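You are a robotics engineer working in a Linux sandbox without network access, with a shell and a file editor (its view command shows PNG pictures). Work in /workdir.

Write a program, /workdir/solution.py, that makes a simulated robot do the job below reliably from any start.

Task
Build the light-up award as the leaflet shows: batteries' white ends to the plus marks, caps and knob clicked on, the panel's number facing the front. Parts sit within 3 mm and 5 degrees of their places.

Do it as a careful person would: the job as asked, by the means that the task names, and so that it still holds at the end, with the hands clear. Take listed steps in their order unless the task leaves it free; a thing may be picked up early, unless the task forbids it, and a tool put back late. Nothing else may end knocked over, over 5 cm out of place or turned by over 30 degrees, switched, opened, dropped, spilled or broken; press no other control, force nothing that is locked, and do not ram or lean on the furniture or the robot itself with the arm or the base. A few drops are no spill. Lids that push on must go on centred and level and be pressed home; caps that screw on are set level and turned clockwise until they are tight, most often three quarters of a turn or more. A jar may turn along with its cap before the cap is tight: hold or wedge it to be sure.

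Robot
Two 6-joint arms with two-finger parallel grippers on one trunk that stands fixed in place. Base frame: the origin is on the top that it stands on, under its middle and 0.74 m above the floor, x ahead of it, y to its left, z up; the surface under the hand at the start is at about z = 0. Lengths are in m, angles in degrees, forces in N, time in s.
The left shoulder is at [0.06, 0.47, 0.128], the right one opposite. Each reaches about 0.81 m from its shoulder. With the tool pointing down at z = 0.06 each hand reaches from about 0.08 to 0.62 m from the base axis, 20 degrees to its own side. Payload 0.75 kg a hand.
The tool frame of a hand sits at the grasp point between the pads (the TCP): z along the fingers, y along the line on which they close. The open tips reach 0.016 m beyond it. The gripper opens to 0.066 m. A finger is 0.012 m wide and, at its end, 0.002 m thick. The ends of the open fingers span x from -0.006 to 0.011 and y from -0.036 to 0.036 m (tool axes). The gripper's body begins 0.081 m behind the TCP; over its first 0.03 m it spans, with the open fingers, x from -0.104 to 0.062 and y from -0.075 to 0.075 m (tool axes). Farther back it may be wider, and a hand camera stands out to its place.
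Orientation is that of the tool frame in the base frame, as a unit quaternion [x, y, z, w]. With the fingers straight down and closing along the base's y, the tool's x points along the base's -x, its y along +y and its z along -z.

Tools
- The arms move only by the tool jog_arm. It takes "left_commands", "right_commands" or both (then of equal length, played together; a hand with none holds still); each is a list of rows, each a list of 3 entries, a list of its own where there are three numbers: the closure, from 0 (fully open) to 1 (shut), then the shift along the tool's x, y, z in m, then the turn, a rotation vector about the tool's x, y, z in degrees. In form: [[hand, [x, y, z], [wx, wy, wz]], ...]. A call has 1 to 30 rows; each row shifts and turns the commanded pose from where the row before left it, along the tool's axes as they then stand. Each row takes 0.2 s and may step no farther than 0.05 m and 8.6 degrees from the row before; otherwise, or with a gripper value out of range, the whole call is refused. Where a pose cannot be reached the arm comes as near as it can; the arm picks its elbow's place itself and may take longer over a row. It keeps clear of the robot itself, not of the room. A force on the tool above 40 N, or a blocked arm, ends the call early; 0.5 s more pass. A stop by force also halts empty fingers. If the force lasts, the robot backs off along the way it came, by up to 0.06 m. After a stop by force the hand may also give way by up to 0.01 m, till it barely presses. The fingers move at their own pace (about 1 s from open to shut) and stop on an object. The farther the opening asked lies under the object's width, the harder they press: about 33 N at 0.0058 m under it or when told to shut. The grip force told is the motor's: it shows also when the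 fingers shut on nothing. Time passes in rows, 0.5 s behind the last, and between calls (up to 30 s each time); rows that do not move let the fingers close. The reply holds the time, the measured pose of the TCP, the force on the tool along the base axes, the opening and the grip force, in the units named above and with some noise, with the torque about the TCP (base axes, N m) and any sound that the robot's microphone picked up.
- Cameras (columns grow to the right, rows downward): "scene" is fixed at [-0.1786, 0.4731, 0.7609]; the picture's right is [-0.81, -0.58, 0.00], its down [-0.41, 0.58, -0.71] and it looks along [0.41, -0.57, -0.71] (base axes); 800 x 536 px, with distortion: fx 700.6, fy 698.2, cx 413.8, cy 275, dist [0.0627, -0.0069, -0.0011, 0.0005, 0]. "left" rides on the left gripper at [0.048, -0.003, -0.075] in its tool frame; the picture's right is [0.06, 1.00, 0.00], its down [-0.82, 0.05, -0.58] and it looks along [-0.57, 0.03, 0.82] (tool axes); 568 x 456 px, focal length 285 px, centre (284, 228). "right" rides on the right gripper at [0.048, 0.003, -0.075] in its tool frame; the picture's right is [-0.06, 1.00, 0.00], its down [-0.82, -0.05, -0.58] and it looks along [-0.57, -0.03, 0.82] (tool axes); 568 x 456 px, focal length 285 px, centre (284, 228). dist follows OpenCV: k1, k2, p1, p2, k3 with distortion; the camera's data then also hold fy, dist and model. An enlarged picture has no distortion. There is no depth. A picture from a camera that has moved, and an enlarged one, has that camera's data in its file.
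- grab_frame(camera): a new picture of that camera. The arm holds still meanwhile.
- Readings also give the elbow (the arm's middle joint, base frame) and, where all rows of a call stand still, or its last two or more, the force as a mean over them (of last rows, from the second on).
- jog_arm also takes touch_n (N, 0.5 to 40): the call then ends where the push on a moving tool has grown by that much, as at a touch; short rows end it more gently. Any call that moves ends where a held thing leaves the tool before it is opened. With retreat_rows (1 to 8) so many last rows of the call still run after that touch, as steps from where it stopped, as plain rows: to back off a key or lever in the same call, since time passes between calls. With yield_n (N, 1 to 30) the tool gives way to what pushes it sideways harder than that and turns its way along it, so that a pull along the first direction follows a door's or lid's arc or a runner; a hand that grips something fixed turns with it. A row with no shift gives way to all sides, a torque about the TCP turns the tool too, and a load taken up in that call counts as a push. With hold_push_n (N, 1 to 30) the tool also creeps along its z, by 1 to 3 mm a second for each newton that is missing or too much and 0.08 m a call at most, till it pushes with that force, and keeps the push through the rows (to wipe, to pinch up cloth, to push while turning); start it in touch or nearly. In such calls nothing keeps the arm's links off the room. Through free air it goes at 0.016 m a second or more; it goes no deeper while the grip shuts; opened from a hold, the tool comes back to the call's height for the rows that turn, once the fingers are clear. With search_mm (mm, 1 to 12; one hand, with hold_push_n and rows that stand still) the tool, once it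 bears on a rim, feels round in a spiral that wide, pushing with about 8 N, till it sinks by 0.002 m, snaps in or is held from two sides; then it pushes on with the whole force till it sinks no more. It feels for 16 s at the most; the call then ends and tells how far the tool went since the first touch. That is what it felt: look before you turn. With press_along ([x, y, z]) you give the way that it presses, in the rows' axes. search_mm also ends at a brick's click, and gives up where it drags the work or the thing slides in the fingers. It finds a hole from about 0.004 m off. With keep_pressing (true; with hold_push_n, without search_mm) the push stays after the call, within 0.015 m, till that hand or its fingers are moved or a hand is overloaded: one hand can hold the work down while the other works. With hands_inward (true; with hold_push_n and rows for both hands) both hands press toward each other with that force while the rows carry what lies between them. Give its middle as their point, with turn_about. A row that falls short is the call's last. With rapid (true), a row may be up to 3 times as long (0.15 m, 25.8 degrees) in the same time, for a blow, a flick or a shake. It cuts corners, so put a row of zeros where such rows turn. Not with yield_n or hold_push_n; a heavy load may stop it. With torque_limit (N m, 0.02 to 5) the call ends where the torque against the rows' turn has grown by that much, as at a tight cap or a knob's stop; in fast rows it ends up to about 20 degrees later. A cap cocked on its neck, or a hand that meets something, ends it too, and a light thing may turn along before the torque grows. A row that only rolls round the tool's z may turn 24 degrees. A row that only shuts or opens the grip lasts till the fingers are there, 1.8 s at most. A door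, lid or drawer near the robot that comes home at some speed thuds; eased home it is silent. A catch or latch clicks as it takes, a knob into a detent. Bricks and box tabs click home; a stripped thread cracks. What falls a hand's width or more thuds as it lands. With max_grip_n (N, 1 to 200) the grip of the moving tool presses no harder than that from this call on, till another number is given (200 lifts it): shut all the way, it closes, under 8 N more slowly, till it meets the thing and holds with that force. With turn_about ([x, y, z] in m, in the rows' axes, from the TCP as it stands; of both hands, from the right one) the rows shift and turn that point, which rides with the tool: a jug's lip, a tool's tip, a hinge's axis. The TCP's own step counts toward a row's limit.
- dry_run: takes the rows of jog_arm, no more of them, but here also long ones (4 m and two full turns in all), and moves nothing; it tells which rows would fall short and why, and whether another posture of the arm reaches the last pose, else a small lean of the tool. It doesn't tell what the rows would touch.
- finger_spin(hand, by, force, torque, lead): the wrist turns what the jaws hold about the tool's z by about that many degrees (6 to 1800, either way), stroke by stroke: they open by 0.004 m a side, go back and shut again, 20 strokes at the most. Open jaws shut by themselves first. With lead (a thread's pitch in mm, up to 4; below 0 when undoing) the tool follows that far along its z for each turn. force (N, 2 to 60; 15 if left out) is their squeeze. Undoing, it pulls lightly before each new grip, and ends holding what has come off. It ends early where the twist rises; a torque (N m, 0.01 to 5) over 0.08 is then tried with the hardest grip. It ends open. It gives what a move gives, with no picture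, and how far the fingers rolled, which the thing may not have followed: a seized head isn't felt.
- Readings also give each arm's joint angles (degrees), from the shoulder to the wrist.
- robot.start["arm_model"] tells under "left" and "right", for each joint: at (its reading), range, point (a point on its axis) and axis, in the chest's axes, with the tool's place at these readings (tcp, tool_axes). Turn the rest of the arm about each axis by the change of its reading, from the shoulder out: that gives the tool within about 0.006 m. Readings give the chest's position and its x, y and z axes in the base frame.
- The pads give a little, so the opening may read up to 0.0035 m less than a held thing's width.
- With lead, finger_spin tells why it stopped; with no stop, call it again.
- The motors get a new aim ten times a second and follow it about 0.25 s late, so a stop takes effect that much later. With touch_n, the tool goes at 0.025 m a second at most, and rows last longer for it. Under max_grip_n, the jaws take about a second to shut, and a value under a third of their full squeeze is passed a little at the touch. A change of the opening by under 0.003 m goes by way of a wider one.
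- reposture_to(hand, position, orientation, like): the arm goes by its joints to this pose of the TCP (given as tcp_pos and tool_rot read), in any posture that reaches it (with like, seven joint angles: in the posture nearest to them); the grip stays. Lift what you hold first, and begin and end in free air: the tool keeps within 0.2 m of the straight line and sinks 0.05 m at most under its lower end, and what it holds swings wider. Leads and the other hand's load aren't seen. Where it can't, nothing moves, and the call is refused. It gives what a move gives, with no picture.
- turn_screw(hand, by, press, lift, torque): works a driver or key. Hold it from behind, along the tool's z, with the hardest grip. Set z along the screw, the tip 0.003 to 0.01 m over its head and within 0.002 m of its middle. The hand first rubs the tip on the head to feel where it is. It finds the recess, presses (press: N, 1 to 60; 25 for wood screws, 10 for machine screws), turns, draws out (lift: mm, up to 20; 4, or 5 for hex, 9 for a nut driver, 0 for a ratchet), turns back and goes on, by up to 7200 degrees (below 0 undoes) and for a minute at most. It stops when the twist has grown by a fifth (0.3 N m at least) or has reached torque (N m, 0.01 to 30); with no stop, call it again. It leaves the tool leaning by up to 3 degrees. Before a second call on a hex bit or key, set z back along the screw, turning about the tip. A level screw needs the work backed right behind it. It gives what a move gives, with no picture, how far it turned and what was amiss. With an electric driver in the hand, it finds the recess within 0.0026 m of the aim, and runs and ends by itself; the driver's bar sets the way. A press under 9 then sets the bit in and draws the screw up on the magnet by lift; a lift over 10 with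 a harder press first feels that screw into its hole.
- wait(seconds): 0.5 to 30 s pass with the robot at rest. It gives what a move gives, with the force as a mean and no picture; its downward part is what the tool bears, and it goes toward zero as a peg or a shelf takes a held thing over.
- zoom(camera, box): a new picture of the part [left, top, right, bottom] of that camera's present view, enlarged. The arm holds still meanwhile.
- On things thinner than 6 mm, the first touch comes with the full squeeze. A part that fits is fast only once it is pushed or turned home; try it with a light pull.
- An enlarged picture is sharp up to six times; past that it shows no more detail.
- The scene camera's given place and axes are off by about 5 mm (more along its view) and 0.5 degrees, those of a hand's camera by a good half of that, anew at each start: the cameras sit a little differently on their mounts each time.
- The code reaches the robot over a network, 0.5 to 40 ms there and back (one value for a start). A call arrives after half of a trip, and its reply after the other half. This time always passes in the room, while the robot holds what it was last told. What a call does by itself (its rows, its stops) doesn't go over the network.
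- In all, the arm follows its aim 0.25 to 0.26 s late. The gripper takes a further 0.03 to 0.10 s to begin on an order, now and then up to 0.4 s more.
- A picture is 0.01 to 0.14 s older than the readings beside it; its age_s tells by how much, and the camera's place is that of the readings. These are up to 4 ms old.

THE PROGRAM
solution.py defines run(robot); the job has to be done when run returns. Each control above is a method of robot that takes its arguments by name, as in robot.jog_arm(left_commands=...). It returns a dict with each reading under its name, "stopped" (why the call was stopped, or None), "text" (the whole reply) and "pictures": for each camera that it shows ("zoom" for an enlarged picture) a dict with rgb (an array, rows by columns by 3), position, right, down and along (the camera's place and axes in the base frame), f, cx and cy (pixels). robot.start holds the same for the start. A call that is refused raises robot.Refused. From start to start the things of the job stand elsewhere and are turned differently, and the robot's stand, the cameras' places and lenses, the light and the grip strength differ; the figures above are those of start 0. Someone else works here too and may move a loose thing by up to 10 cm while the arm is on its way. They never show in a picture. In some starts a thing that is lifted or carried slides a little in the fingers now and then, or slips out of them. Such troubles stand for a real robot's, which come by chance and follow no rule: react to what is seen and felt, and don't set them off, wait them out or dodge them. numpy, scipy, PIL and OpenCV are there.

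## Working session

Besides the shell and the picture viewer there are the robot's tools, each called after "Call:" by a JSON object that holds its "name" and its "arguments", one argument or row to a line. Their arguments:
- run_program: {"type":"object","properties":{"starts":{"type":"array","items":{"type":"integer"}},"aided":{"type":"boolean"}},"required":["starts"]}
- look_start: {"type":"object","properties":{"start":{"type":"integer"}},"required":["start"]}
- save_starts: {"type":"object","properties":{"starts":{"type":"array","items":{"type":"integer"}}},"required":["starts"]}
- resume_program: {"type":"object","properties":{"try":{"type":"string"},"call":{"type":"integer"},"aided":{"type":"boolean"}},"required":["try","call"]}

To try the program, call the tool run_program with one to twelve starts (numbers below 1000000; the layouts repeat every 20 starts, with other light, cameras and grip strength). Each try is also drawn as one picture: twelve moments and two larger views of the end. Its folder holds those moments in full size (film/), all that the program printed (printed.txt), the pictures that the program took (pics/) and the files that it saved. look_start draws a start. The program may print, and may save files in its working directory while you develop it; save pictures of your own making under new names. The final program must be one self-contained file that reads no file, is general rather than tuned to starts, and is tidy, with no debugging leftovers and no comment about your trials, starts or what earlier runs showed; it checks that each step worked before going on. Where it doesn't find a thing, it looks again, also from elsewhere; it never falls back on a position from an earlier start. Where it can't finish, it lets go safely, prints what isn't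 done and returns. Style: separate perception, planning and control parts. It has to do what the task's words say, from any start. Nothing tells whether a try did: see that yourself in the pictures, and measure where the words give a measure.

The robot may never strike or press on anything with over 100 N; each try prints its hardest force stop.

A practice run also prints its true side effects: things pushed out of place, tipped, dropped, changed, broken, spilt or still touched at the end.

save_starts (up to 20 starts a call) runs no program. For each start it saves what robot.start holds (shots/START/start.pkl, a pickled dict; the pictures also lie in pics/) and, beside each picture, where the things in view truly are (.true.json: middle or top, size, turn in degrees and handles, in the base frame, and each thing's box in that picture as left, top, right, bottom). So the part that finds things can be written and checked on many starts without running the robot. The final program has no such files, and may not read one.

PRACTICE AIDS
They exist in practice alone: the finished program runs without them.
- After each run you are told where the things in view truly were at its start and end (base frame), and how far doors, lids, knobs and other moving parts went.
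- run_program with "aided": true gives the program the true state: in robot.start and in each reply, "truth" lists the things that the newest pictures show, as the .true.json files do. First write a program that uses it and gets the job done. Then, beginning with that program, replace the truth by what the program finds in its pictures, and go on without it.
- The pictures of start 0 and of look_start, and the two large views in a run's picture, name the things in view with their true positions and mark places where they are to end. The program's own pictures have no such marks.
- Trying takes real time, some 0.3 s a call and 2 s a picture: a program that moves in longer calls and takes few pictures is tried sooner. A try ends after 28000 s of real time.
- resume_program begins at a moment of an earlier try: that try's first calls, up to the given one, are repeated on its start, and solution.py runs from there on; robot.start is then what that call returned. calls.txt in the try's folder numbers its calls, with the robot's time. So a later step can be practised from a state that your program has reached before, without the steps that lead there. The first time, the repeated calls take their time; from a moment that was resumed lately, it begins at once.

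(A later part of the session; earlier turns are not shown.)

```bash
cd /workdir/dev && sed -n 421,860p ../solution.py
```

```text
    shape.lathe([(6.7, -25.25), (7.2, -24.75), (7.25, 8.6), (7.25, 23.25), (6.75, 23.75)], (0, 2, 4), frame=lying)
    shape.lathe([(2.7, 23.75), (2.7, 25.25)], (1,), weights=(0.5, 0.5), frame=lying, sides=12)
    return shape


def draw_cover():
    shape = Shape(2.5)
    shape.prism(rounded(-50.95, 50.95, -94.9, 94.9, 8), 0.4, 7.95)
    shape.prism(rounded(6.1, 29.9, -59.9, 59.9, 4), 7.95, 21.9, foot=0.5)
    shape.ring(rectangle(14.44, 21.56, -50.85, 50.85), 21.9, pocket=True, weight=1.5)
    for centre, radius in ((POSTS[0], 4.8), (POSTS[1], 4.8), (SHAFT, 4.2)):
        shape.ring(circle(*centre, radius, 16), 7.95, pocket=True, weight=2)
    return shape


def draw_cap():
    shape = Shape(1)
    shape.lathe([(9.52, 0), (9.52, 10), (8.06, 12.85)], sharp=(0, 2))
    shape.ring(circle(0, 0, 4.25), 0, facing=-1, pocket=True, weight=2)
    return shape


def draw_knob():
    shape = Shape(1)
    shape.lathe([(11.35, 0), (11.35, 14.5), (10.08, 16.2)], sharp=(0, 2), weights=(0.5, 0.5, 1.5))
    shape.ring(circle(0, 0, 3.3), 0, facing=-1, pocket=True, weight=2)
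    return shape


def draw_panel():
    shape, face = Shape(3, see_through=True), UPRIGHT_FACE
    shape.prism(np.vstack([[(-50, 0), (50, 0)], circle(0, 84, 50, 48)[:25]]), -2.95, 2.95, frame=face)
    star = np.where(np.arange(10)[:, None] % 2, circle(0, 0, 10.8, 10), circle(0, 0, 27, 10))
    shape.ring(star @ rot_z(-math.pi / 2)[:2, :2] + [0, 95.7], 3.1, frame=face)
    shape.ring(rectangle(-36.2, 36.2, 35.5, 38.3), 3.1, frame=face)
    return shape


def draw_stand():
    shape = Shape(2.5)
    shape.prism(STAND_OUTLINE, 0, STAND_DEPTH)
    shape.ring(rectangle(-4, 4, -52.2, 52.2), STAND_DEPTH, pocket=True)
    return shape


def draw_leaflet():
    """Its frame stands under the middle of its lower edge; it leans back on a strut."""
    shape, face = Shape(8), rot_y(LEAFLET_LEAN) @ UPRIGHT_FACE
    shape.prism(rectangle(-210, 210, 0, 297), -1, 0, frame=face)
    top = face @ [0, 297, 0]
    shape.solids = [Solid(np.array([(x, y, z) for y in (-210, 210) for x, z in ((0.5, 0), top[::2], (195, 0))]) * MM)]
    return shape


def draw_table():
    shape = Shape()
    shape.block(-1000, 1500, -1500, 1500, -100, 0)
    return shape


def draw_trunk():
    """The robot's mast and the feet of its arms."""
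    shape = Shape()
    shape.solid(circle(0, 0, 60, 8), 0, 80)
    shape.solid(circle(0, 0, 42, 8), 0, 1000)
    for y in (-470, 470):
        shape.solid(circle(60, y, 108, 8), 0, 22)
        shape.solid(circle(60, y, 70, 8), 0, 170)
    return shape


def draw_board():
    """The board with its stand, rails and pegs, in the base's frame."""
    shape = Shape()
    shape.block(*BOARD, -15, 0)
    shape.solid(STAND_OUTLINE + STAND_SPOT, 0, STAND_DEPTH)
    for y in (-190, -300):
        shape.block(34, 116, y - 5, y + 5, 0, 8)
    for x, y in itertools.product((-23, -39, -73, -89), (183, 217)):
        shape.block(x - 2, x + 2, y - 3.5, y + 3.5, 0, 4)
    return shape


def draw_finger(side):
    """A finger in the tool's frame, with the jaws shut."""
    shape = Shape(1)
    tip = np.array([(-1.8, 0, 16.5), (8.5, 0, 16.5), (8.5, 1.9, 16.5), (-1.8, 1.9, 16.5)]) * [1, side, 1]
    root = np.array([(-17, 3.4, -58), (28, 3.4, -58), (28, 22.5, -58), (-17, 22.5, -58)]) * [1, side, 1]
    inward, toward_camera = -Y_AXIS * side, unit([1, 0, 0.26])
    shape.edge(tip[0], tip[1], (inward, Z_AXIS), weight=2)
    shape.edge(tip[1], tip[2], (toward_camera, Z_AXIS), weight=4)
    shape.edge(tip[0], tip[0] + 0.4 * (root[0] - tip[0]), (inward, -X_AXIS))
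    shape.edge(tip[2], tip[2] + 0.3 * (root[2] - tip[2]), (toward_camera, -inward))
    shape.solids.append(Solid(np.vstack([tip, root]) * MM))
    knuckle = np.array([(-18, -81), (22, -81), (29, -54), (29, -48), (25, -42), (-13, -42)])
    shape.solids.append(Solid(np.array([(x, y * side, z) for x, z in knuckle for y in (4, 28)]) * MM))
    shape.block(-22, 22, 4 * side, 42 * side, -81, -66)
    return shape


def draw_hand():
    """The gripper's body and its two camera housings, in the tool's frame."""
    shape = Shape()
    shape.block(-30, 32, -75, 75, -112, -81)
    shape.block(30, 64, -14, 14, -115, -78)
    shape.block(-115, -55, -24, 24, -145, -88)
    shape.block(-60, 35, -32, 32, -150, -100)
    shape.block(-35, 35, -35, 35, -235, -150)
    return shape


def draw_link():
    """An upper arm or a forearm, along z."""
    shape = Shape()
    shape.block(-42, 42, -45, 45, -30, 320)
    return shape


TABLE, TRUNK, BOARD_SHAPE, HAND, LINK = draw_table(), draw_trunk(), draw_board(), draw_hand(), draw_link()
FINGERS = {side: draw_finger(side) for side in (-1, 1)}
FINGERTIPS = np.array([3.4, 0, 16.5]) * MM       # midway between the fingers' ends
FULL_OPENING = 0.066
DOWN = rot_y(math.pi)


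def fingers_at(tool, opening):
    return [(finger, tool @ pose([0, side * opening / 2, 0])) for side, finger in FINGERS.items()]


def at(x=0, y=0, z=0, rotation=None):
    return pose(np.array([x, y, z]) * MM, rotation)


def fallen(place):
    return place[2, 2] < 0.7


class Kind:
    """A kind of thing: its drawing, its look from above as (paint, outline) patches, the yaws at which that look is
    sought, the poses in which the thing rests on the ground under it, and the ways in which it may lie wrongly."""

    def __init__(self, name, shape, patches, yaws, rests, falls=()):
        self.name, self.shape, self.patches, self.rests, self.falls = name, shape, patches, rests, falls
        self.lies = rests[:1] + [fall.rest for fall in falls]
        self.yaws = np.array(yaws) * DEG
        corners = shape.corners()
        self.middle, self.size = (corners.min(axis=0) + corners.max(axis=0)) / 2, np.ptp(corners, axis=0)
        self.radius = np.linalg.norm(corners - self.middle, axis=1).max()


class Part(Kind):
    """A kind of part of the kit.

    twins: the turns that leave the part as it is; seats: where it belongs, in the base's frame; lead_in: how far above
    its seat it first meets it; play: how far off it still goes in there, along x and y (mm) and about x, y and z
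    (degrees); push: the force that sends it home; clicks: whether it is heard to snap in."""

    def __init__(self, *look, grips, twins, seats, lead_in, play, push, clicks=False, falls=()):
        super().__init__(*look, falls)
        self.grips = sorted(grips, key=lambda grip: grip.cost)
        self.twins, self.seats, self.lead_in = twins, seats, lead_in * MM
        self.play, self.push, self.clicks = play, push, clicks
        self.skin = self.shape.skin(8 * MM)
        self.foot, self.top = (np.r_[self.middle[:2], end(self.skin[:, 2])] for end in (min, max))


# The tool's pose in the part's frame as the jaws close, and once the part lies flat against them; the part's width
# there; the openings for taking it and for letting it go; and how much the grip is to be avoided.
Grip = collections.namedtuple('Grip', 'closing holding width taking leaving cost')


def pinches(width, depth, along=0, centre=(0, 0), yaw=90, gap=14, cost=0.0, leans=(0,)):
    """Grips from above with the fingertips at a depth and some way toward the camera. They are tilted about the line on
    which the jaws close; leaning them sideways as well makes for a shallower grip."""
    grips = []
    for side, lean, tilt in itertools.product((0, 180), leans, (0, -10, 10, -20, 20, -28, 28, -35, 35, -42, 42)):
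        height = depth + 5 * abs(math.sin(tilt * DEG)) + 0.42 * (width + gap) * abs(math.sin(lean * DEG))
        tips = at(*centre, height, rot_z((yaw + side) * DEG) @ DOWN)
        tools = [tips @ at(along, rotation=rot_x(angle * DEG) @ rot_y(tilt * DEG)) @ pose(-FINGERTIPS)
                 for angle in (lean, 0)]
        grips.append(Grip(*tools, width * MM, (width + gap) * MM, (width + 0.6 * gap) * MM,
                          cost + (tilt / 20) ** 2 + abs(lean) / 2.5))
    return grips


class Fall:
    """A wrong way to lie: the part's pose on the ground, the rolls about y (degrees, best first) that take it past its
    tipping point toward upright, and the grips for that, which are given in the ground's frame."""

    def __init__(self, rest, rolls, grips):
        self.rest, self.tipped = rest, [at(rotation=rot_y(-roll * DEG)) @ rest for roll in rolls]
        grips = [grip._replace(closing=inverse(rest) @ grip.closing, holding=inverse(rest) @ grip.holding)
                 for grip in grips]
        slants = [angle_between((self.tipped[-1] @ grip.holding)[:3, 2], -Z_AXIS) / DEG for grip in grips]
        self.grips = sorted((grip._replace(cost=grip.cost + (slant / 40) ** 4) for grip, slant in zip(grips, slants)),
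                            key=lambda grip: grip.cost)


def bar_fall(rest, width, height):
    """The bar is taken by its upper edge, and rolled as far as the gripper's body allows, best beyond the board."""
    grips = pinches(width, height - 10, 10, gap=10, leans=(-22, 22))
    for along in (10, 30, -25, 48):
        grips += pinches(width, height - 6, along, gap=10, cost=(along / 40) ** 2)
    return Fall(rest, (62, 56), grips)


def round_falls(radius, height):
    """A round part on its side or on its top is turned about the line on which the jaws close."""
    return [Fall(at(-height / 2, 0, radius, rot_y(90 * DEG)), [62], pinches(2 * radius, radius - 6, yaw=0, gap=10)),
            Fall(at(0, 0, height, rot_y(180 * DEG)), [80], pinches(2 * radius, height / 2 - 4, yaw=0, gap=10))]


AS_IT_IS, HALF_TURN = at(), at(rotation=rot_z(math.pi))
ANY_YAW = [at(rotation=rot_z(yaw * DEG)) for yaw in range(0, 360, 15)]
BAR_ON_ITS_SIDE, BAR_UPSIDE_DOWN = at(-8, 0, 7, rot_y(90 * DEG)), at(0, 0, 16, rot_y(180 * DEG))

BASE_KIND = Kind('base', BASE, [('walnut', rectangle(-51, 51, -95, 95))], range(0, 180, 5), [AS_IT_IS, HALF_TURN])
LEAFLET = Kind('leaflet', draw_leaflet(), [('paper', rectangle(4, 14, -210, 210))], range(-30, 31, 2), [AS_IT_IS])
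STAND = Kind('stand', draw_stand(), [], [0], [AS_IT_IS])
ROD = Kind('LED bar', draw_rod(), [('white', rectangle(-7, 7, -60, 60))], range(0, 180, 6), [AS_IT_IS])
BAR = Part('LED bar', draw_bar(), [], [0], [AS_IT_IS],
           grips=pinches(14, 4, 12) + pinches(14, 4, 32, cost=0.5) + pinches(14, 4, -25, cost=2)
           + pinches(14, 4, 48, cost=2) + pinches(14, 3, 12, leans=(-12, 12, -22, 22)),
           twins=[AS_IT_IS, HALF_TURN], seats=[at(18, 0, FLOOR)], lead_in=6.5, play=(1, 1, 3, 5, 1), push=10,
           falls=[bar_fall(BAR_ON_ITS_SIDE, 16, 14), bar_fall(BAR_UPSIDE_DOWN, 14, 16)])
BATTERY = Part('battery', draw_battery(), [('teal', rectangle(-7, 7, -9, 25)), ('white', rectangle(-7, 7, -24, -9))],
               range(0, 360, 12), [at(z=7.25)],
               grips=pinches(14.5, -4.5) + pinches(50.5, -4.5, yaw=0, cost=1) + pinches(14.5, -4.5, 15, cost=1)
               + pinches(14.5, -4.5, -15, cost=1) + pinches(14.5, -5, leans=(-12, 12))
               + pinches(14.5, -5, 15, cost=1, leans=(-12, 12)) + pinches(14.5, -5, -15, cost=1, leans=(-12, 12)),
               twins=[AS_IT_IS], seats=[at(-18, 27.5, 17.25), at(-18, -27.5, 17.25)], lead_in=10.5,
               play=(1, 1.1, 5, 6, 3), push=14, clicks=True)
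COVER = Part('cover', draw_cover(), [('pine', rectangle(-51, 51, -95, 95))], range(0, 180, 5),
             [at(z=6), at(z=6) @ HALF_TURN],
             grips=pinches(24, 10.5, centre=(18, 0)), twins=[AS_IT_IS], seats=[at(z=RIM)], lead_in=16,
             play=(1, 1, 3, 4, 0.7), push=12)
CAP = Part('cap', draw_cap(), [('brass', circle(0, 0, 9.5))], [0], [AS_IT_IS],
           grips=pinches(19, 3.5), twins=ANY_YAW, seats=[at(*post, 36) for post in POSTS], lead_in=8,
           play=(0.7, 0.7, 5, 5, 15), push=18, clicks=True, falls=round_falls(9.5, 14))
KNOB = Part('knob', draw_knob(), [('dark', circle(0, 0, 11.4))], [0], [AS_IT_IS],
            grips=pinches(22.8, 5), twins=ANY_YAW, seats=[at(*SHAFT, 37)], lead_in=8,
            play=(0.7, 0.7, 5, 5, 15), push=18, clicks=True, falls=round_falls(11.4, 16.2))
PANEL = Part('panel', draw_panel(), [], [0], [AS_IT_IS],
             grips=pinches(6, 85, gap=30), twins=[AS_IT_IS], seats=[at(18, 0, 22)], lead_in=28,
             play=(0.55, 0.85, 4, 4, 0.7), push=7)
ORDER = (BAR, BATTERY, COVER, CAP, KNOB, PANEL)


class Thing:
    """Something on the table: its place, whether that is sure, and its seat in the base's frame once it is built in."""

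    def __init__(self, kind):
        self.kind, self.place, self.sure, self.seat = kind, None, False, None

    def covers(self, point):
        """Whether a point lies within the thing's outline, as seen from above."""
        level = np.r_[point[:2], apply(self.place, self.kind.middle)[2]]
        return (np.abs(apply(inverse(self.place), level) - self.kind.middle) < self.kind.size / 2 + 2 * MM).all()


class Bench:
    """All that is known of the table."""

    def __init__(self):
        self.base, self.leaflet = Thing(BASE_KIND), Thing(LEAFLET)
        self.parts = [Thing(kind) for kind in ORDER for _ in kind.seats]
        self.casts = {}

    def of_kind(self, kind):
        return [thing for thing in self.parts if thing.kind is kind]

    def open_seats(self):
        """The kind and the number of each seat that is still empty, in the leaflet's order."""
        filled = [thing.seat[:3, 3] for thing in self.parts if thing.seat is not None]
        return [(kind, index) for kind in ORDER for index, seat in enumerate(kind.seats)
                if not any(np.allclose(seat[:3, 3], position, atol=1 * MM) for position in filled)]

    @property
    def covered(self):
        return self.of_kind(COVER)[0].seat is not None

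    def placed(self, but=()):
        """The shapes of all known things, each with its pose."""
        return [(thing.kind.shape, thing.place) for thing in [self.base, self.leaflet] + self.parts
                if thing.place is not None and thing not in but]

    def solids(self, but=()):
        board = [] if self.base.place is None else [(BOARD_SHAPE, self.base.place)]
        return [(TABLE, AS_IT_IS), (TRUNK, AS_IT_IS)] + board + self.placed(but)

    def screens(self):
        """What is left out of the pictures when things are sought."""
        return [(TRUNK, AS_IT_IS)] + ([] if self.leaflet.place is None else [(LEAFLET.shape, self.leaflet.place)])

    def ground(self, flat):
        """The height of the table, the board or the base at each point."""
        if self.base.place is None:
            return np.full(flat.shape[:-1], BOARD_TOP)
        x, y = np.moveaxis((flat - self.base.place[:2, 3]) @ self.base.place[:2, :2], -1, 0) / MM
        on_board = (x > BOARD[0] - BRINK) & (x < BOARD[1] + BRINK) & (y > BOARD[2] - BRINK) & (y < BOARD[3] + BRINK)
        on_base = (np.abs(x) < 51) & (np.abs(y) < 95)
        return BOARD_TOP * on_board + (RIM + 8 if self.covered else 2 * FLOOR) * MM * on_base

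    def grounded(self, kind, place):
        """A roughly measured pose, set level on the ground; the cover may lean on a rail and is left as it is."""
        if kind is COVER:
            return place
        rest = max(kind.lies, key=lambda rest: rest[2, :3] @ place[2, :3])
        flat = (place @ inverse(rest))[:2, 3]
        ground = self.ground(flat) if kind is not LEAFLET else 0.0
        return pose([*flat, ground], rot_z(heading(place[:3, 1]) - math.pi / 2)) @ rest


# ======================================================================================================================
# Perception: pictures, and fitting a shape's edges to them
# ======================================================================================================================

PIXEL_MIDDLE = 0.5
TONE_FLOOR = 25         # added to all tones, so that the grain of dark parts makes no contrast
FAINT_EDGE = 0.06


class View:
    """A picture without distortion, and the pose of its camera (x right, y down, z along the view)."""

    def __init__(self, rgb, camera, focal, centre, valid=None, riders=(), source='scene'):
        self.rgb, self.camera, self.focal, self.centre = rgb, camera, focal, np.asarray(centre, float)
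        self.source = source
        self.size = np.array(rgb.shape[1::-1])
        self.valid = np.ones(rgb.shape[:2], bool) if valid is None else valid
        self.riders = list(riders)       # shapes that stand in the way, placed in the camera's frame
        self.tones = cv2.GaussianBlur(rgb.astype(np.float32) + TONE_FLOOR, (0, 0), 0.7)

    @classmethod
    def of(cls, picture, camera=None):
        if camera is None:
            camera = camera_pose(picture)
        rgb, centre = picture['rgb'], np.array([picture['cx'], picture['cy']]) - PIXEL_MIDDLE
        if picture.get('dist') is not None:
            lens = np.array([[picture['f'], 0, centre[0]], [0, picture.get('fy', picture['f']), centre[1]], [0, 0, 1]])
            square = lens.copy()
            square[1, 1] = picture['f']
            rgb = cv2.undistort(rgb, lens, np.asarray(picture['dist'], float), None, square)
        return cls(rgb, camera, picture['f'], centre)

    @property
    def eye(self):
        return self.camera[:3, 3]

    def add_riders(self, riders):
        self.riders = self.riders + riders
        covered = np.zeros(self.valid.shape, np.uint8)
        for shape, place in riders:
            for solid in shape.solids:
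                points = solid.ahead_of(place, 3 * MM)
                if len(points) > 2:
                    pixels = np.clip(self.centre + self.focal * points[:, :2] / points[:, 2:], -2e4, 2e4)
                    cv2.fillConvexPoly(covered, cv2.convexHull(pixels.astype(np.int32)), 1)
        self.valid = self.valid & (cv2.dilate(covered, np.ones((5, 5), np.uint8)) == 0)

    def without(self, placed):
        """The same view with the placed shapes masked out."""
        view = copy.copy(self)
        view.add_riders([(shape, inverse(self.camera) @ place) for shape, place in placed])
        return view

    def hidden(self, points, blockers=()):
        """Which points lie behind the riders or the given placed shapes."""
        hidden = np.zeros(len(points), bool)
        for shape, place in [(shape, self.camera @ place) for shape, place in self.riders] + list(blockers):
            local = inverse(place)
            eye, local_points = apply(local, self.eye), apply(local, points)
            for solid in shape.solids:
                hidden |= solid.hides(eye, local_points, 0.4 * MM)
        return hidden

    def project(self, points):
        local = apply(inverse(self.camera), points)
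        return self.centre + self.focal * local[..., :2] / np.maximum(local[..., 2:], 1e-4)

    def rays(self, pixels):
        flat = (np.asarray(pixels, float) - self.centre) / self.focal
        return unit(np.concatenate([flat, np.ones_like(flat[..., :1])], axis=-1)) @ self.camera[:3, :3].T

    def on_level(self, pixels, height):
        rays = self.rays(pixels)
        return self.eye + rays * (height - self.eye[2]) / np.minimum(rays[..., 2:], -1e-3)

    def frames(self, pixels, border=2):
        return ((pixels >= border) & (pixels <= self.size - 1 - border)).all(axis=-1)

    def share_shown(self, points):
        return self.shows(self.project(points)).mean()

    def shows(self, pixels, border=2):
        column, row = np.moveaxis(np.clip(pixels, 0, self.size - 1).round().astype(int), -1, 0)
        return self.frames(pixels, border) & self.valid[row, column]

    def pixel_size(self, point):
        return max((point - self.eye) @ self.camera[:3, 2], 1 * MM) / self.focal

    def coarser(self, point, pixel_size):
        """The picture scaled down until a pixel covers about that much at a point."""
        factor = round(pixel_size / self.pixel_size(point))
        if factor < 2:
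            return self
        columns, rows = self.size // factor
        rgb = cv2.resize(self.rgb[:rows * factor, :columns * factor], (columns, rows), interpolation=cv2.INTER_AREA)
        return View(rgb, self.camera, self.focal / factor, (self.centre + 0.5) / factor - 0.5,
                    self.valid[::factor, ::factor][:rows, :columns], self.riders, self.source)

    def sample(self, pixels, image=None):
        pixels = np.asarray(pixels, np.float32)
        grid = pixels.reshape(-1, pixels.shape[-2], 2)
        found = cv2.remap(self.tones if image is None else image, grid, None, cv2.INTER_LINEAR,
                          borderMode=cv2.BORDER_REPLICATE)
        return found.reshape(pixels.shape[:-1] + (-1,))

    def aimed_at(self, point, pixel_size, half):
        """The picture as a camera at the same place would take it, looking straight at a point."""
        ray = point - self.eye
        camera = pose(self.eye, turn_onto(self.camera[:3, 2], ray) @ self.camera[:3, :3])
        focal = np.linalg.norm(ray) / pixel_size
        grid = np.moveaxis(np.mgrid[-half:half + 1, -half:half + 1][::-1], 0, -1) / focal
        pixels = self.project(apply(camera, np.concatenate([grid, np.ones_like(grid[..., :1])], axis=-1)))
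        shrink = self.focal / focal
        source = cv2.GaussianBlur(self.rgb, (0, 0), 0.4 * shrink) if shrink > 1.5 else self.rgb
        return View(self.sample(pixels, source), camera, focal, (half, half), self.shows(pixels, 1))


def camera_pose(picture):
    axes = np.c_[picture['right'], picture['down'], picture['along']]
    return pose(picture['position'], Rotation.from_matrix(axes).as_matrix())


class EdgeSamples:
    """Points on the edges of a placed shape that a view should show, with their pixels and image normals."""

    def __init__(self, view, shape, place, blockers=(), apart=0.0):
        edges = shape.seen_edges(apply(inverse(place), view.eye))
```

```bash
cd /workdir/dev && sed -n 861,1290p ../solution.py
```

```text
        edges = edges[view.frames(view.project(apply(place, edges[:, :3])), 3)]
        edges = edges[~view.hidden(apply(place, edges[:, :3]), blockers)]
        pixels = view.project(apply(place, edges[:, :3]))
        along = view.project(apply(place, edges[:, :3] + 0.1 * MM * edges[:, 3:6])) - pixels
        keep = np.unique((pixels / apart).round(), axis=0, return_index=True)[1] if apart else slice(None)
        self.points, self.pixels, self.weights = edges[keep, :3], pixels[keep], edges[keep, 13]
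        self.along = unit(along[keep])
        self.across = self.along[:, ::-1] * [1, -1]

    def find_edges(self, view, reach):
        """For each point: how far across the edge the picture's best edge lies (pixels), and its contrast."""
        offsets = np.arange(-reach - 2, reach + 3)
        profile = sum(view.sample((self.pixels + side * self.along)[:, None] + offsets[:, None] * self.across[:, None])
                      for side in (-1.5, 0, 1.5)) / 3
        slope = np.linalg.norm(profile[:, 2:] - profile[:, :-2], axis=2)
        before, middle, after = slope[:, :-2], slope[:, 1:-1], slope[:, 2:]
        contrast = middle / profile[:, 2:-2].mean(axis=2)
        peaks = (middle >= before) & (middle > after) & (contrast > FAINT_EDGE)
        merit = peaks * np.sqrt(np.minimum(contrast, 0.6)) * np.exp(-(offsets[2:-2] / reach) ** 2)
        best = np.arange(len(merit)), merit.argmax(axis=1)
        fine = (before[best] - after[best]) / np.minimum(2 * (before[best] - 2 * middle[best] + after[best]), -1e-6)
        return offsets[2:-2][best[1]] + np.clip(fine, -0.5, 0.5), contrast[best] * peaks[best]

    def glare(self, view):
        """For each point: how far the picture is washed out on both sides of the edge, from 0 to 1."""
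        sides = view.sample(self.pixels[:, None] + np.array([-2.5, 0, 2.5])[:, None] * self.across[:, None])
        return ramp(sides.min(axis=(1, 2)) - TONE_FLOOR, 215, 240)


# A fitted pose; the share of the edges that were found there; how many were sought; how well they pin the pose down.
Fit = collections.namedtuple('Fit', 'place support sought information')


def looseness(shift, tilt):
    """The information matrix of a guess that is good to so many metres and radians, along its own axes."""
    return np.diag(1 / np.r_[np.broadcast_to(shift, 3), np.broadcast_to(tilt, 3)] ** 2)


def edge_rates(view, samples, place):
    """How many pixels each sample moves across its edge for a unit step of the shape, in its own axes."""
    to_camera = inverse(view.camera) @ place
    local = apply(to_camera, samples.points)
    depthward = -(samples.across * local[:, :2]).sum(axis=1) / local[:, 2]
    by_shift = (np.c_[samples.across, depthward] * view.focal / local[:, 2:]) @ to_camera[:3, :3]
    return np.c_[by_shift, np.cross(samples.points, by_shift)]


def fit_shape(views, shape, start, belief, trust, blockers=(), reaches=(6, 4, 3, 2, 2)):
    """Moves a shape from its start until its edges lie on those of the views, held softly to a believed pose."""
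    place, information, found, expected = start, trust, 0.0, 0.0
    for reach in reaches:
        rates, misses, weights, expected = [np.zeros((0, 6))], [[]], [[]], 0.0
        for view in views:
            samples = EdgeSamples(view, shape, place, blockers)
            if len(samples.points):
                miss, contrast = samples.find_edges(view, reach)
                strength = np.minimum(contrast / (3 * FAINT_EDGE), 1)
                rates.append(edge_rates(view, samples, place))
                misses.append(miss)
                weights.append(samples.weights * strength)
                expected += samples.weights @ np.maximum(strength, 1 - 0.85 * samples.glare(view))
        rates, misses, weights = np.vstack(rates), np.concatenate(misses), np.concatenate(weights)
        to_belief, step = step_between(place, belief), np.zeros(6)
        for _ in range(4):
            robust = weights / (1 + ((misses - rates @ step) / (0.4 * reach)) ** 2) ** 2
            scaled = rates * (robust / (0.5 + 0.25 * reach) ** 2)[:, None]
            information = trust + scaled.T @ rates
            step = np.linalg.solve(information, trust @ to_belief + scaled.T @ misses)
        place = stepped(place, step)
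        found = weights[np.abs(misses - rates @ step) < 1.2].sum()
    return Fit(place, found / max(expected, 1.0), expected, information)


def search_shape(view, shape, guesses, reach, pixel_size, blockers=(), keep=3):
    """Slides each guessed pose over the picture, up to a reach in metres; gives the best poses with their scores."""
    corners = apply(guesses[0], shape.corners())
    middle = corners.mean(axis=0)
    slide = int(reach / pixel_size)
    half = slide + int(1.15 * np.linalg.norm(corners - middle, axis=1).max() / pixel_size) + 4
    crop = view.aimed_at(middle, pixel_size, half)
    slopes = [cv2.Sobel(np.log(crop.tones), -1, *order, scale=0.25) for order in ((1, 0), (0, 1))]
    total = np.sqrt((slopes[0] ** 2 + slopes[1] ** 2).sum(axis=2)) + 1e-6
    usable = cv2.erode(crop.valid.astype(np.uint8), np.ones((5, 5), np.uint8)) > 0
    answers = []
    for angle in np.arange(8) * math.pi / 8:
        slope = np.linalg.norm(slopes[0] * math.cos(angle) + slopes[1] * math.sin(angle), axis=2)
        answer = cv2.GaussianBlur((slope / total) ** 8 * total ** 2 / (total ** 2 + 0.15 ** 2), (0, 0), 0.9)
        answers.append(np.pad(np.where(usable, answer, 0.1).astype(np.float32), slide))
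    results = []
    sampled = [EdgeSamples(crop, shape, guess, blockers, apart=2.0) for guess in guesses]
    for guess, samples in zip(guesses, sampled):
        bins = (np.arctan2(samples.across[:, 1], samples.across[:, 0]) * 8 / math.pi).round().astype(int) % 8
        score = np.zeros((2 * slide + 1,) * 2, np.float32)
        for (column, row), index in zip(samples.pixels.round().astype(int), bins):
            score += answers[index][row:row + 2 * slide + 1, column:column + 2 * slide + 1]
        score /= max(len(bins), 0.6 * len(sampled[0].points), 10)       # a pose that hides its edges gains nothing
        for _ in range(2):
            row, column = np.unravel_index(score.argmax(), score.shape)
            swing = turn_onto(crop.camera[:3, 2], crop.rays(crop.centre + [column - slide, row - slide]))
            results.append((float(score[row, column]), pose(view.eye, swing) @ pose(-view.eye) @ guess, guess))
            cv2.circle(score, (int(column), int(row)), 4, 0, -1)
    return sorted(results, key=lambda result: -result[0])[:keep]


def match_shape(views, shape, guesses, reach, trust, blockers=()):
    """Finds a shape near one of the guessed poses: by sliding in each view, then by a coarse and a fine fit in all."""
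    middle = apply(guesses[0], shape.corners().mean(axis=0))
    sized = [(view, max(0.4 * shape.spacing * MM, view.pixel_size(middle))) for view in views]
    coarse, fine = ([view.coarser(middle, size / parts) for view, size in sized] for parts in (1, 3))
    starts = [found[1:] for view, size in sized for found in search_shape(view, shape, guesses, reach, size, blockers)]
    fits = [(fit_shape(coarse, shape, start, guess, trust, blockers), guess)
            for start, guess in starts + [(guesses[0], guesses[0])]]
    most = max(fit.sought for fit, _ in fits)
    fit, guess = max(fits, key=lambda pair: pair[0].support * min(pair[0].sought, 0.6 * most))
    if coarse == views:
        return fit
    finer = fit_shape(fine, shape, fit.place, guess, trust, blockers, (5, 3, 3))
    return fit._replace(place=finer.place, information=finer.information)


# ======================================================================================================================
# Perception: finding things by their paints, and confirming them by their edges
# ======================================================================================================================

CELL = 2 * MM
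TABLE_AREA = (np.array([0.02, -0.72]), np.array([0.78, 0.72]))


def log_colours(tones):
    """Redness, yellowness and lightness, on scales on which the exposure and the colour cast only add a constant."""
    logs = np.log(tones - 15)
    return np.stack([logs[..., 0] - logs[..., 1], logs[..., 1] - logs[..., 2], logs.mean(axis=-1)], axis=-1)


def colour_cast(views):
    """The redness and yellowness that a camera gives to grey things."""
    colours = np.vstack([log_colours(view.tones[::6, ::6][view.valid[::6, ::6]]) for view in views])
    colours = colours[(colours[:, 2] > math.log(80)) & (colours[:, 2] < math.log(200)), :2]
    cast = np.percentile(colours, 15, axis=0)
    for width in (0.1, 0.06, 0.04):
        cast = np.median(colours[np.linalg.norm(colours - cast, axis=1) < width], axis=0)
    return cast


def paint_share(paint, colours):
    """How much each colour, taken against the board's grey, looks like a paint."""
    red, yellow, light = np.moveaxis(colours, -1, 0)
    grey = 1 - ramp(np.hypot(red, yellow), 0.07, 0.15)
    return {'teal': lambda: ramp(-red, 0.06, 0.2),
            'brass': lambda: ramp(yellow, 0.38, 0.52),
            'pine': lambda: ramp(yellow, 0.2, 0.26) * (1 - ramp(yellow, 0.45, 0.55)),
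            'walnut': lambda: ramp(red - yellow, 0.0, 0.07) * ramp(red, 0.1, 0.18),
            'white': lambda: grey * ramp(light, 0.12, 0.36),
            'paper': lambda: (1 - ramp(np.hypot(red, yellow), 0.1, 0.18)) * ramp(light, 0.1, 0.3),
            'dark': lambda: grey * ramp(-light, 0.12, 0.5)}[paint]()


def stencil(outline, yaw, half):
    """Weights whose sum over a chart is high where an outline is filled and its surroundings are not."""
    inside = np.zeros((2 * half + 1,) * 2, np.uint8)
    corners = outline @ rot_z(yaw)[:2, :2].T * MM / CELL + half
    cv2.fillConvexPoly(inside, (corners[:, ::-1] * 16).round().astype(np.int32), 1, shift=4)
    apart = cv2.distanceTransform(1 - inside, cv2.DIST_L2, 3)
    around = (apart > 2) & (apart < 6)
    return (inside / inside.sum() - 1.2 * around / around.sum()).astype(np.float32)


def upright_trust(place, shift, tilt):
    """Like looseness, but with the doubts given along the room's axes."""
    axes = np.kron(np.eye(2), place[:3, :3])
    return axes.T @ looseness(shift, tilt) @ axes


def match_lying(view, kind, guesses, reach, doubts, blockers):
    """Finds a thing on the ground near some guesses; a round part that fits badly is tried in every way to lie."""
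    def match(poses):
        return match_shape([view], kind.shape, poses, reach, upright_trust(poses[0], *doubts), blockers)

    fit = match(guesses)
    if kind in (CAP, KNOB) and fit.support < 0.85:
        spot = pose([*apply(guesses[0], kind.middle)[:2], apply(guesses[0], kind.skin)[:, 2].min()])
        other = max((match([spot @ yaw @ rest for yaw in ANY_YAW]) for rest in kind.lies), key=lambda fit: fit.support)
        if other.support > fit.support + 0.08:
            return other
    return fit


def board_lightness(view, cast):
    """How light the board would look in a view."""
    pixels = np.argwhere(view.valid[::8, ::8])[:, ::-1] * 8
    flat = view.on_level(pixels, BOARD_TOP)[:, :2]
    on_table = ((flat > TABLE_AREA[0]) & (flat < TABLE_AREA[1])).all(axis=1)
    colours = log_colours(view.tones[pixels[:, 1], pixels[:, 0]])[on_table if on_table.any() else slice(None)]
    return np.percentile(colours[:, 2] - 0.15 * ramp(colours[:, 1] - cast[1], 0.05, 0.15), 45)


class Chart:
    """Some views of the table, laid together as a map of colours in which things are sought."""

    HEIGHT = 11 * MM
    LEAST_PAINT, LEAST_SUPPORT = 0.12, 0.55

    def __init__(self, bench, views, area=TABLE_AREA, least_merit=0.0):
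        self.views, self.screens, self.least_merit = views, bench.screens(), least_merit
        low, high = np.maximum(area[0], TABLE_AREA[0]), np.minimum(area[1], TABLE_AREA[1])
        flat = np.moveaxis(np.mgrid[low[0]:high[0]:CELL, low[1]:high[1]:CELL], 0, -1)
        self.ground = np.dstack([flat, bench.ground(flat)])
        self.layers, self.weights = [], np.full(flat.shape[:2], 1e-3)
        points = self.ground + Z_AXIS * self.HEIGHT
        for view in views:
            view = view.coarser(points.mean(axis=(0, 1)), CELL / 2).without(self.screens)
            pixels, cast = view.project(points), bench.casts[view.source]
            shown = view.shows(pixels)
            if shown.any():
                colours = log_colours(view.sample(pixels)[shown]) - np.r_[cast, board_lightness(view, cast)]
                weight = unit(points[shown] - view.eye)[:, 2] ** 4
                self.layers.append((shown, weight, colours.astype(np.float32)))
                self.weights[shown] += weight

    def paint(self, name):
        total = np.zeros_like(self.weights)
        for shown, weight, colours in self.layers:
            total[shown] += weight * paint_share(name, colours)
        return (total / self.weights).astype(np.float32)

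    def spots(self, kind):
        """The places where the paints look most like the kind: (score, frame on the ground), best first."""
        paints = [self.paint(name) for name, _ in kind.patches]
        extent = max(np.linalg.norm(outline, axis=1).max() for _, outline in kind.patches) * MM
        best, yaws = np.full(self.weights.shape, -1, np.float32), np.zeros(self.weights.shape)
        for yaw in kind.yaws:
            scores = [np.maximum(cv2.filter2D(paint, -1, stencil(outline, yaw, int(extent / CELL) + 7),
                                              borderType=cv2.BORDER_CONSTANT), 0)
                      for paint, (_, outline) in zip(paints, kind.patches)]
            score = scores[0] * (0.5 + 0.5 * scores[-1] if len(scores) > 1 else 1)
            yaws[score > best] = yaw
            best = np.maximum(best, score)
        while best.max() > self.LEAST_PAINT:
            index = np.unravel_index(best.argmax(), best.shape)
            yield float(best[index]), pose(self.ground[index], rot_z(yaws[index]))
            apart = np.linalg.norm(self.ground[..., :2] - self.ground[index][:2], axis=2)
            best[apart < max(0.6 * extent, 0.014)] = -1

    def best_views(self, kind, place, count):
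        """The views that show most of a placed thing, and show it largest."""
        points = apply(place, kind.shape.edges[::5, :3])

        def merit(view):
            shown = view.shows(view.project(points)) & ~view.hidden(points, self.screens)
            ray = place[:3, 3] - view.eye
            return shown.mean() ** 3 * view.focal * -unit(ray)[2] / np.linalg.norm(ray)

        merits = np.array([merit(view) for view in self.views])
        return [self.views[index] for index in np.argsort(-merits)[:count] if merits[index] > 0]

    def confirm(self, kind, spot):
        """The best fit of the kind's edges near a spot, or None if they are not there."""
        yaws = (0, -4 * DEG, 4 * DEG) if len(kind.yaws) > 1 else (0,)
        guesses = [spot @ pose(rotation=rot_z(yaw)) @ rest for rest in kind.rests for yaw in yaws]
        doubts = [0.02, 0.02, 0.004], np.array([2, 2, 10]) * DEG
        fits = [match_lying(view, kind, guesses, 0.008 + 0.1 * kind.radius, doubts, self.screens)
                for view in self.best_views(kind, guesses[0], 2)]
        best = max(fits, key=lambda fit: fit.support * fit.sought, default=None)
        return best if best and best.support >= self.LEAST_SUPPORT else None

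    def find(self, kind, taken=()):
        """The fit of the likeliest thing of a kind that is none of some things already found, or None."""
        def free(place):
            return not any(thing.covers(apply(place, kind.middle)) for thing in taken)

        best, best_merit = None, self.least_merit
        for score, spot in itertools.islice((option for option in self.spots(kind) if free(option[1])), 5):
            if score <= best_merit:
                break
            fit = self.confirm(kind, spot)
            if fit and free(fit.place) and score * fit.support ** 2 > best_merit:
                best, best_merit = fit, score * fit.support ** 2
        return best


def measure(views, shape, guess, reach, trust, blockers=(), turns=((0, 0, 0),)):
    """Finds a shape within a reach of a guessed pose, trying it turned about its middle (degrees, the room's axes)."""
    middle = apply(guess, shape.corners().mean(axis=0))
    guesses = [pose(middle, turn(np.array(degrees) * DEG)) @ pose(-middle) @ guess for degrees in turns]
    return match_shape(views, shape, guesses, reach, trust, blockers)


def led_glow(view, place):
    """How strongly the row of yellow LEDs shows on a bar at a pose; not a number where that face is out of sight."""
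    along = np.arange(-4 * LED_PITCH, 4 * LED_PITCH)
    points = apply(place, np.array([[(x, y, LED_LEVEL) for y in along] for x in (-1.5, 0, 1.5)]) * MM)
    pixels = view.project(points)
    shown = view.shows(pixels)
    if shown.mean() < 0.6 or unit(view.eye - points.mean(axis=(0, 1))) @ place[:3, 2] < 0.35:
        return math.nan
    yellow = log_colours(view.sample(pixels))[..., 1]
    return abs((shown * (yellow - yellow[shown].mean()) * np.exp(2j * math.pi * along / LED_PITCH)).sum()) / shown.sum()


def wrong_way_round(view, place):
    """Whether a battery shows its teal end where its white one should be."""
    spots = np.array([[(x, end * y, 5) for x in (-3, 0, 3) for y in range(12, 22)] for end in (-1, 1)]) * MM
    white_end, teal_end = log_colours(view.sample(view.project(apply(place, spots))))[..., 0].mean(axis=1)
    return white_end < teal_end - 0.05


def upright(kind, place):
    """The pose of a thing, with a battery's arbitrary roll taken out."""
    if kind is not BATTERY:
        return place
    return place @ pose(rotation=rot_y(math.atan2(place[2, 0], place[2, 2])))


# ======================================================================================================================
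# Perception: calibrating the arms on the base
# ======================================================================================================================

class HandView(View):
    """A picture of a hand's camera, with the joint readings from which its pose follows."""

    def __init__(self, picture, arm, reading, opening):
        super().__init__(picture['rgb'], None, picture['f'], np.array([picture['cx'], picture['cy']]) - PIXEL_MIDDLE,
                         source=arm.side)
        self.arm, self.reading, self.opening = arm, reading, opening
        self.repose()

    def repose(self):
        self.tool = self.arm.tool(self.reading + self.arm.offsets)
        self.camera = self.tool @ self.arm.mount
        self.riders, self.valid = [], np.ones_like(self.valid)
        self.add_riders(fingers_at(inverse(self.arm.mount), self.opening))


def whitener(information, shift, tilt):
    """Scales a pose error to standard deviations, given a fit's information and a floor of doubt."""
    return np.linalg.cholesky(np.linalg.inv(np.linalg.inv(information) + np.linalg.inv(looseness(shift, tilt)))).T


def sight_fingers(views):
    """The camera's pose on the tool as the open fingers show it, and the whitener of its error."""
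    both = Shape()
    both.edges = np.vstack([finger.edges + np.r_[place[:3, 3], np.zeros(11)]
                            for finger, place in fingers_at(np.eye(4), views[0].opening)])
    mount = views[0].arm.mount
    plain = [View(view.rgb, mount, view.focal, view.centre) for view in views]
    starts = [pose(np.array([x, y, 0]) * MM) for x in (-4, 0, 4) for y in (-4, 0, 4)]
    trust = looseness(4 * MM, 0.4 * DEG)
    best = max((fit_shape(plain[::2], both, start, np.eye(4), trust, reaches=(12, 8, 6, 4, 3)) for start in starts),
               key=lambda fit: fit.support)
    fit = fit_shape(plain, both, best.place, np.eye(4), trust, reaches=(3, 2, 2))
    return inverse(fit.place) @ mount, whitener(fit.information, 0.4 * MM, 0.3 * DEG)


class Calibration:
    """Solves for both arms' joint offsets and camera mounts, and for the base's place, from sightings of the base."""

    DOUBT = np.r_[[2 * DEG] * 6, [3 * MM] * 3, [0.3 * DEG] * 3]
    BASE_DOUBT = np.array([0.05, 0.05, 10 * DEG])

    def __init__(self, arms, base):
        self.arms, self.given_mounts = arms, [arm.mount.copy() for arm in arms]
        self.first_guess = pose([*base[:2, 3], BOARD_TOP], rot_z(heading(base[:3, 0])))
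        self.base = self.first_guess
        self.sightings, self.fingers = [], {}
        self.unknowns = np.zeros(27)

    def sight(self, view, guess):
        """Adds a view, if it shows the base near a guessed pose."""
        if view.share_shown(apply(guess, BASE.edges[:, :3])) < 0.45:
            return
        ray = unit(guess[:3, 3] - view.eye)
        guesses = [pose(guess[:3, 3] + ray * depth, turn(ray * roll * DEG) @ guess[:3, :3])
                   for roll in (0, -3, 3, -6, 6) for depth in (0, -0.012, 0.012)]
        fit = match_shape([view], BASE, guesses, 0.04, looseness(0.03, 6 * DEG))
        if fit.support > 0.72 and fit.sought > 300:
            self.sightings.append((self.arms.index(view.arm), view.reading, inverse(view.camera) @ fit.place,
                                   whitener(fit.information, 0.4 * MM, 0.08 * DEG)))

    def count(self, arm):
        return sum(self.arms[sighting[0]] is arm for sighting in self.sightings)

    def unpack(self, unknowns):
        x, y, yaw = unknowns[24:] * self.BASE_DOUBT
        values = unknowns[:24].reshape(2, 12) * self.DOUBT
        mounts = [stepped(np.eye(4), value[6:]) @ given for value, given in zip(values, self.given_mounts)]
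        return values[:, :6], mounts, self.first_guess @ pose([x, y, 0], rot_z(yaw))

    def errors(self, unknowns):
        offsets, mounts, base = self.unpack(unknowns)
        errors = [unknowns]
        for index, reading, seen, scale in self.sightings:
            camera = self.arms[index].tool(reading + offsets[index]) @ mounts[index]
            errors.append(scale @ step_between(camera @ seen, base))
        for arm, (mount, scale) in self.fingers.items():
            errors.append(scale @ step_between(np.eye(4), mount @ inverse(mounts[self.arms.index(arm)])))
        return np.concatenate(errors)

    def solve(self):
        for loss in ('linear', 'cauchy'):
            self.unknowns = least_squares(self.errors, self.unknowns, loss=loss, f_scale=3, max_nfev=6).x
        offsets, mounts, self.base = self.unpack(self.unknowns)
        for arm, offset, mount in zip(self.arms, offsets, mounts):
            arm.offsets, arm.mount = offset, mount


# ======================================================================================================================
# Planning: clearance, routes and places to look from
# ======================================================================================================================

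HORIZON = 0.04       # clearances beyond this all count the same
TRAVEL_CLEARANCE = 0.02
STRAY_TOP = BOARD_TOP + 0.012       # as high as things may lie that have been moved unseen
HAND_SKIN = HAND.skin(14 * MM)
FINGER_SKINS = {side: np.vstack([finger.solids[0].skin(4 * MM), finger.skin(10 * MM)])
                for side, finger in FINGERS.items()}


class Obstacles:
    """Placed shapes that are in the way, and those that are to be given a wide berth."""

    def __init__(self, placed, shunned=(), above=-math.inf):
        solids = [(solid, place, berth) for group, berth in ((placed, 0.0), (shunned, 0.025))
                  for shape, place in group for solid in shape.solids
                  if apply(place, solid.corners)[:, 2].max() > above]
        self.planes = [solid.planes @ inverse(place) - [0, 0, 0, berth] for solid, place, berth in solids]
        self.low = np.array([apply(place, solid.corners).min(axis=0) - berth for solid, place, berth in solids])
        self.high = np.array([apply(place, solid.corners).max(axis=0) + berth for solid, place, berth in solids])

    def gap(self, points, radius=0.0, least=HORIZON):
        """How near balls around the points come to anything, if that is nearer than the least so far."""
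```

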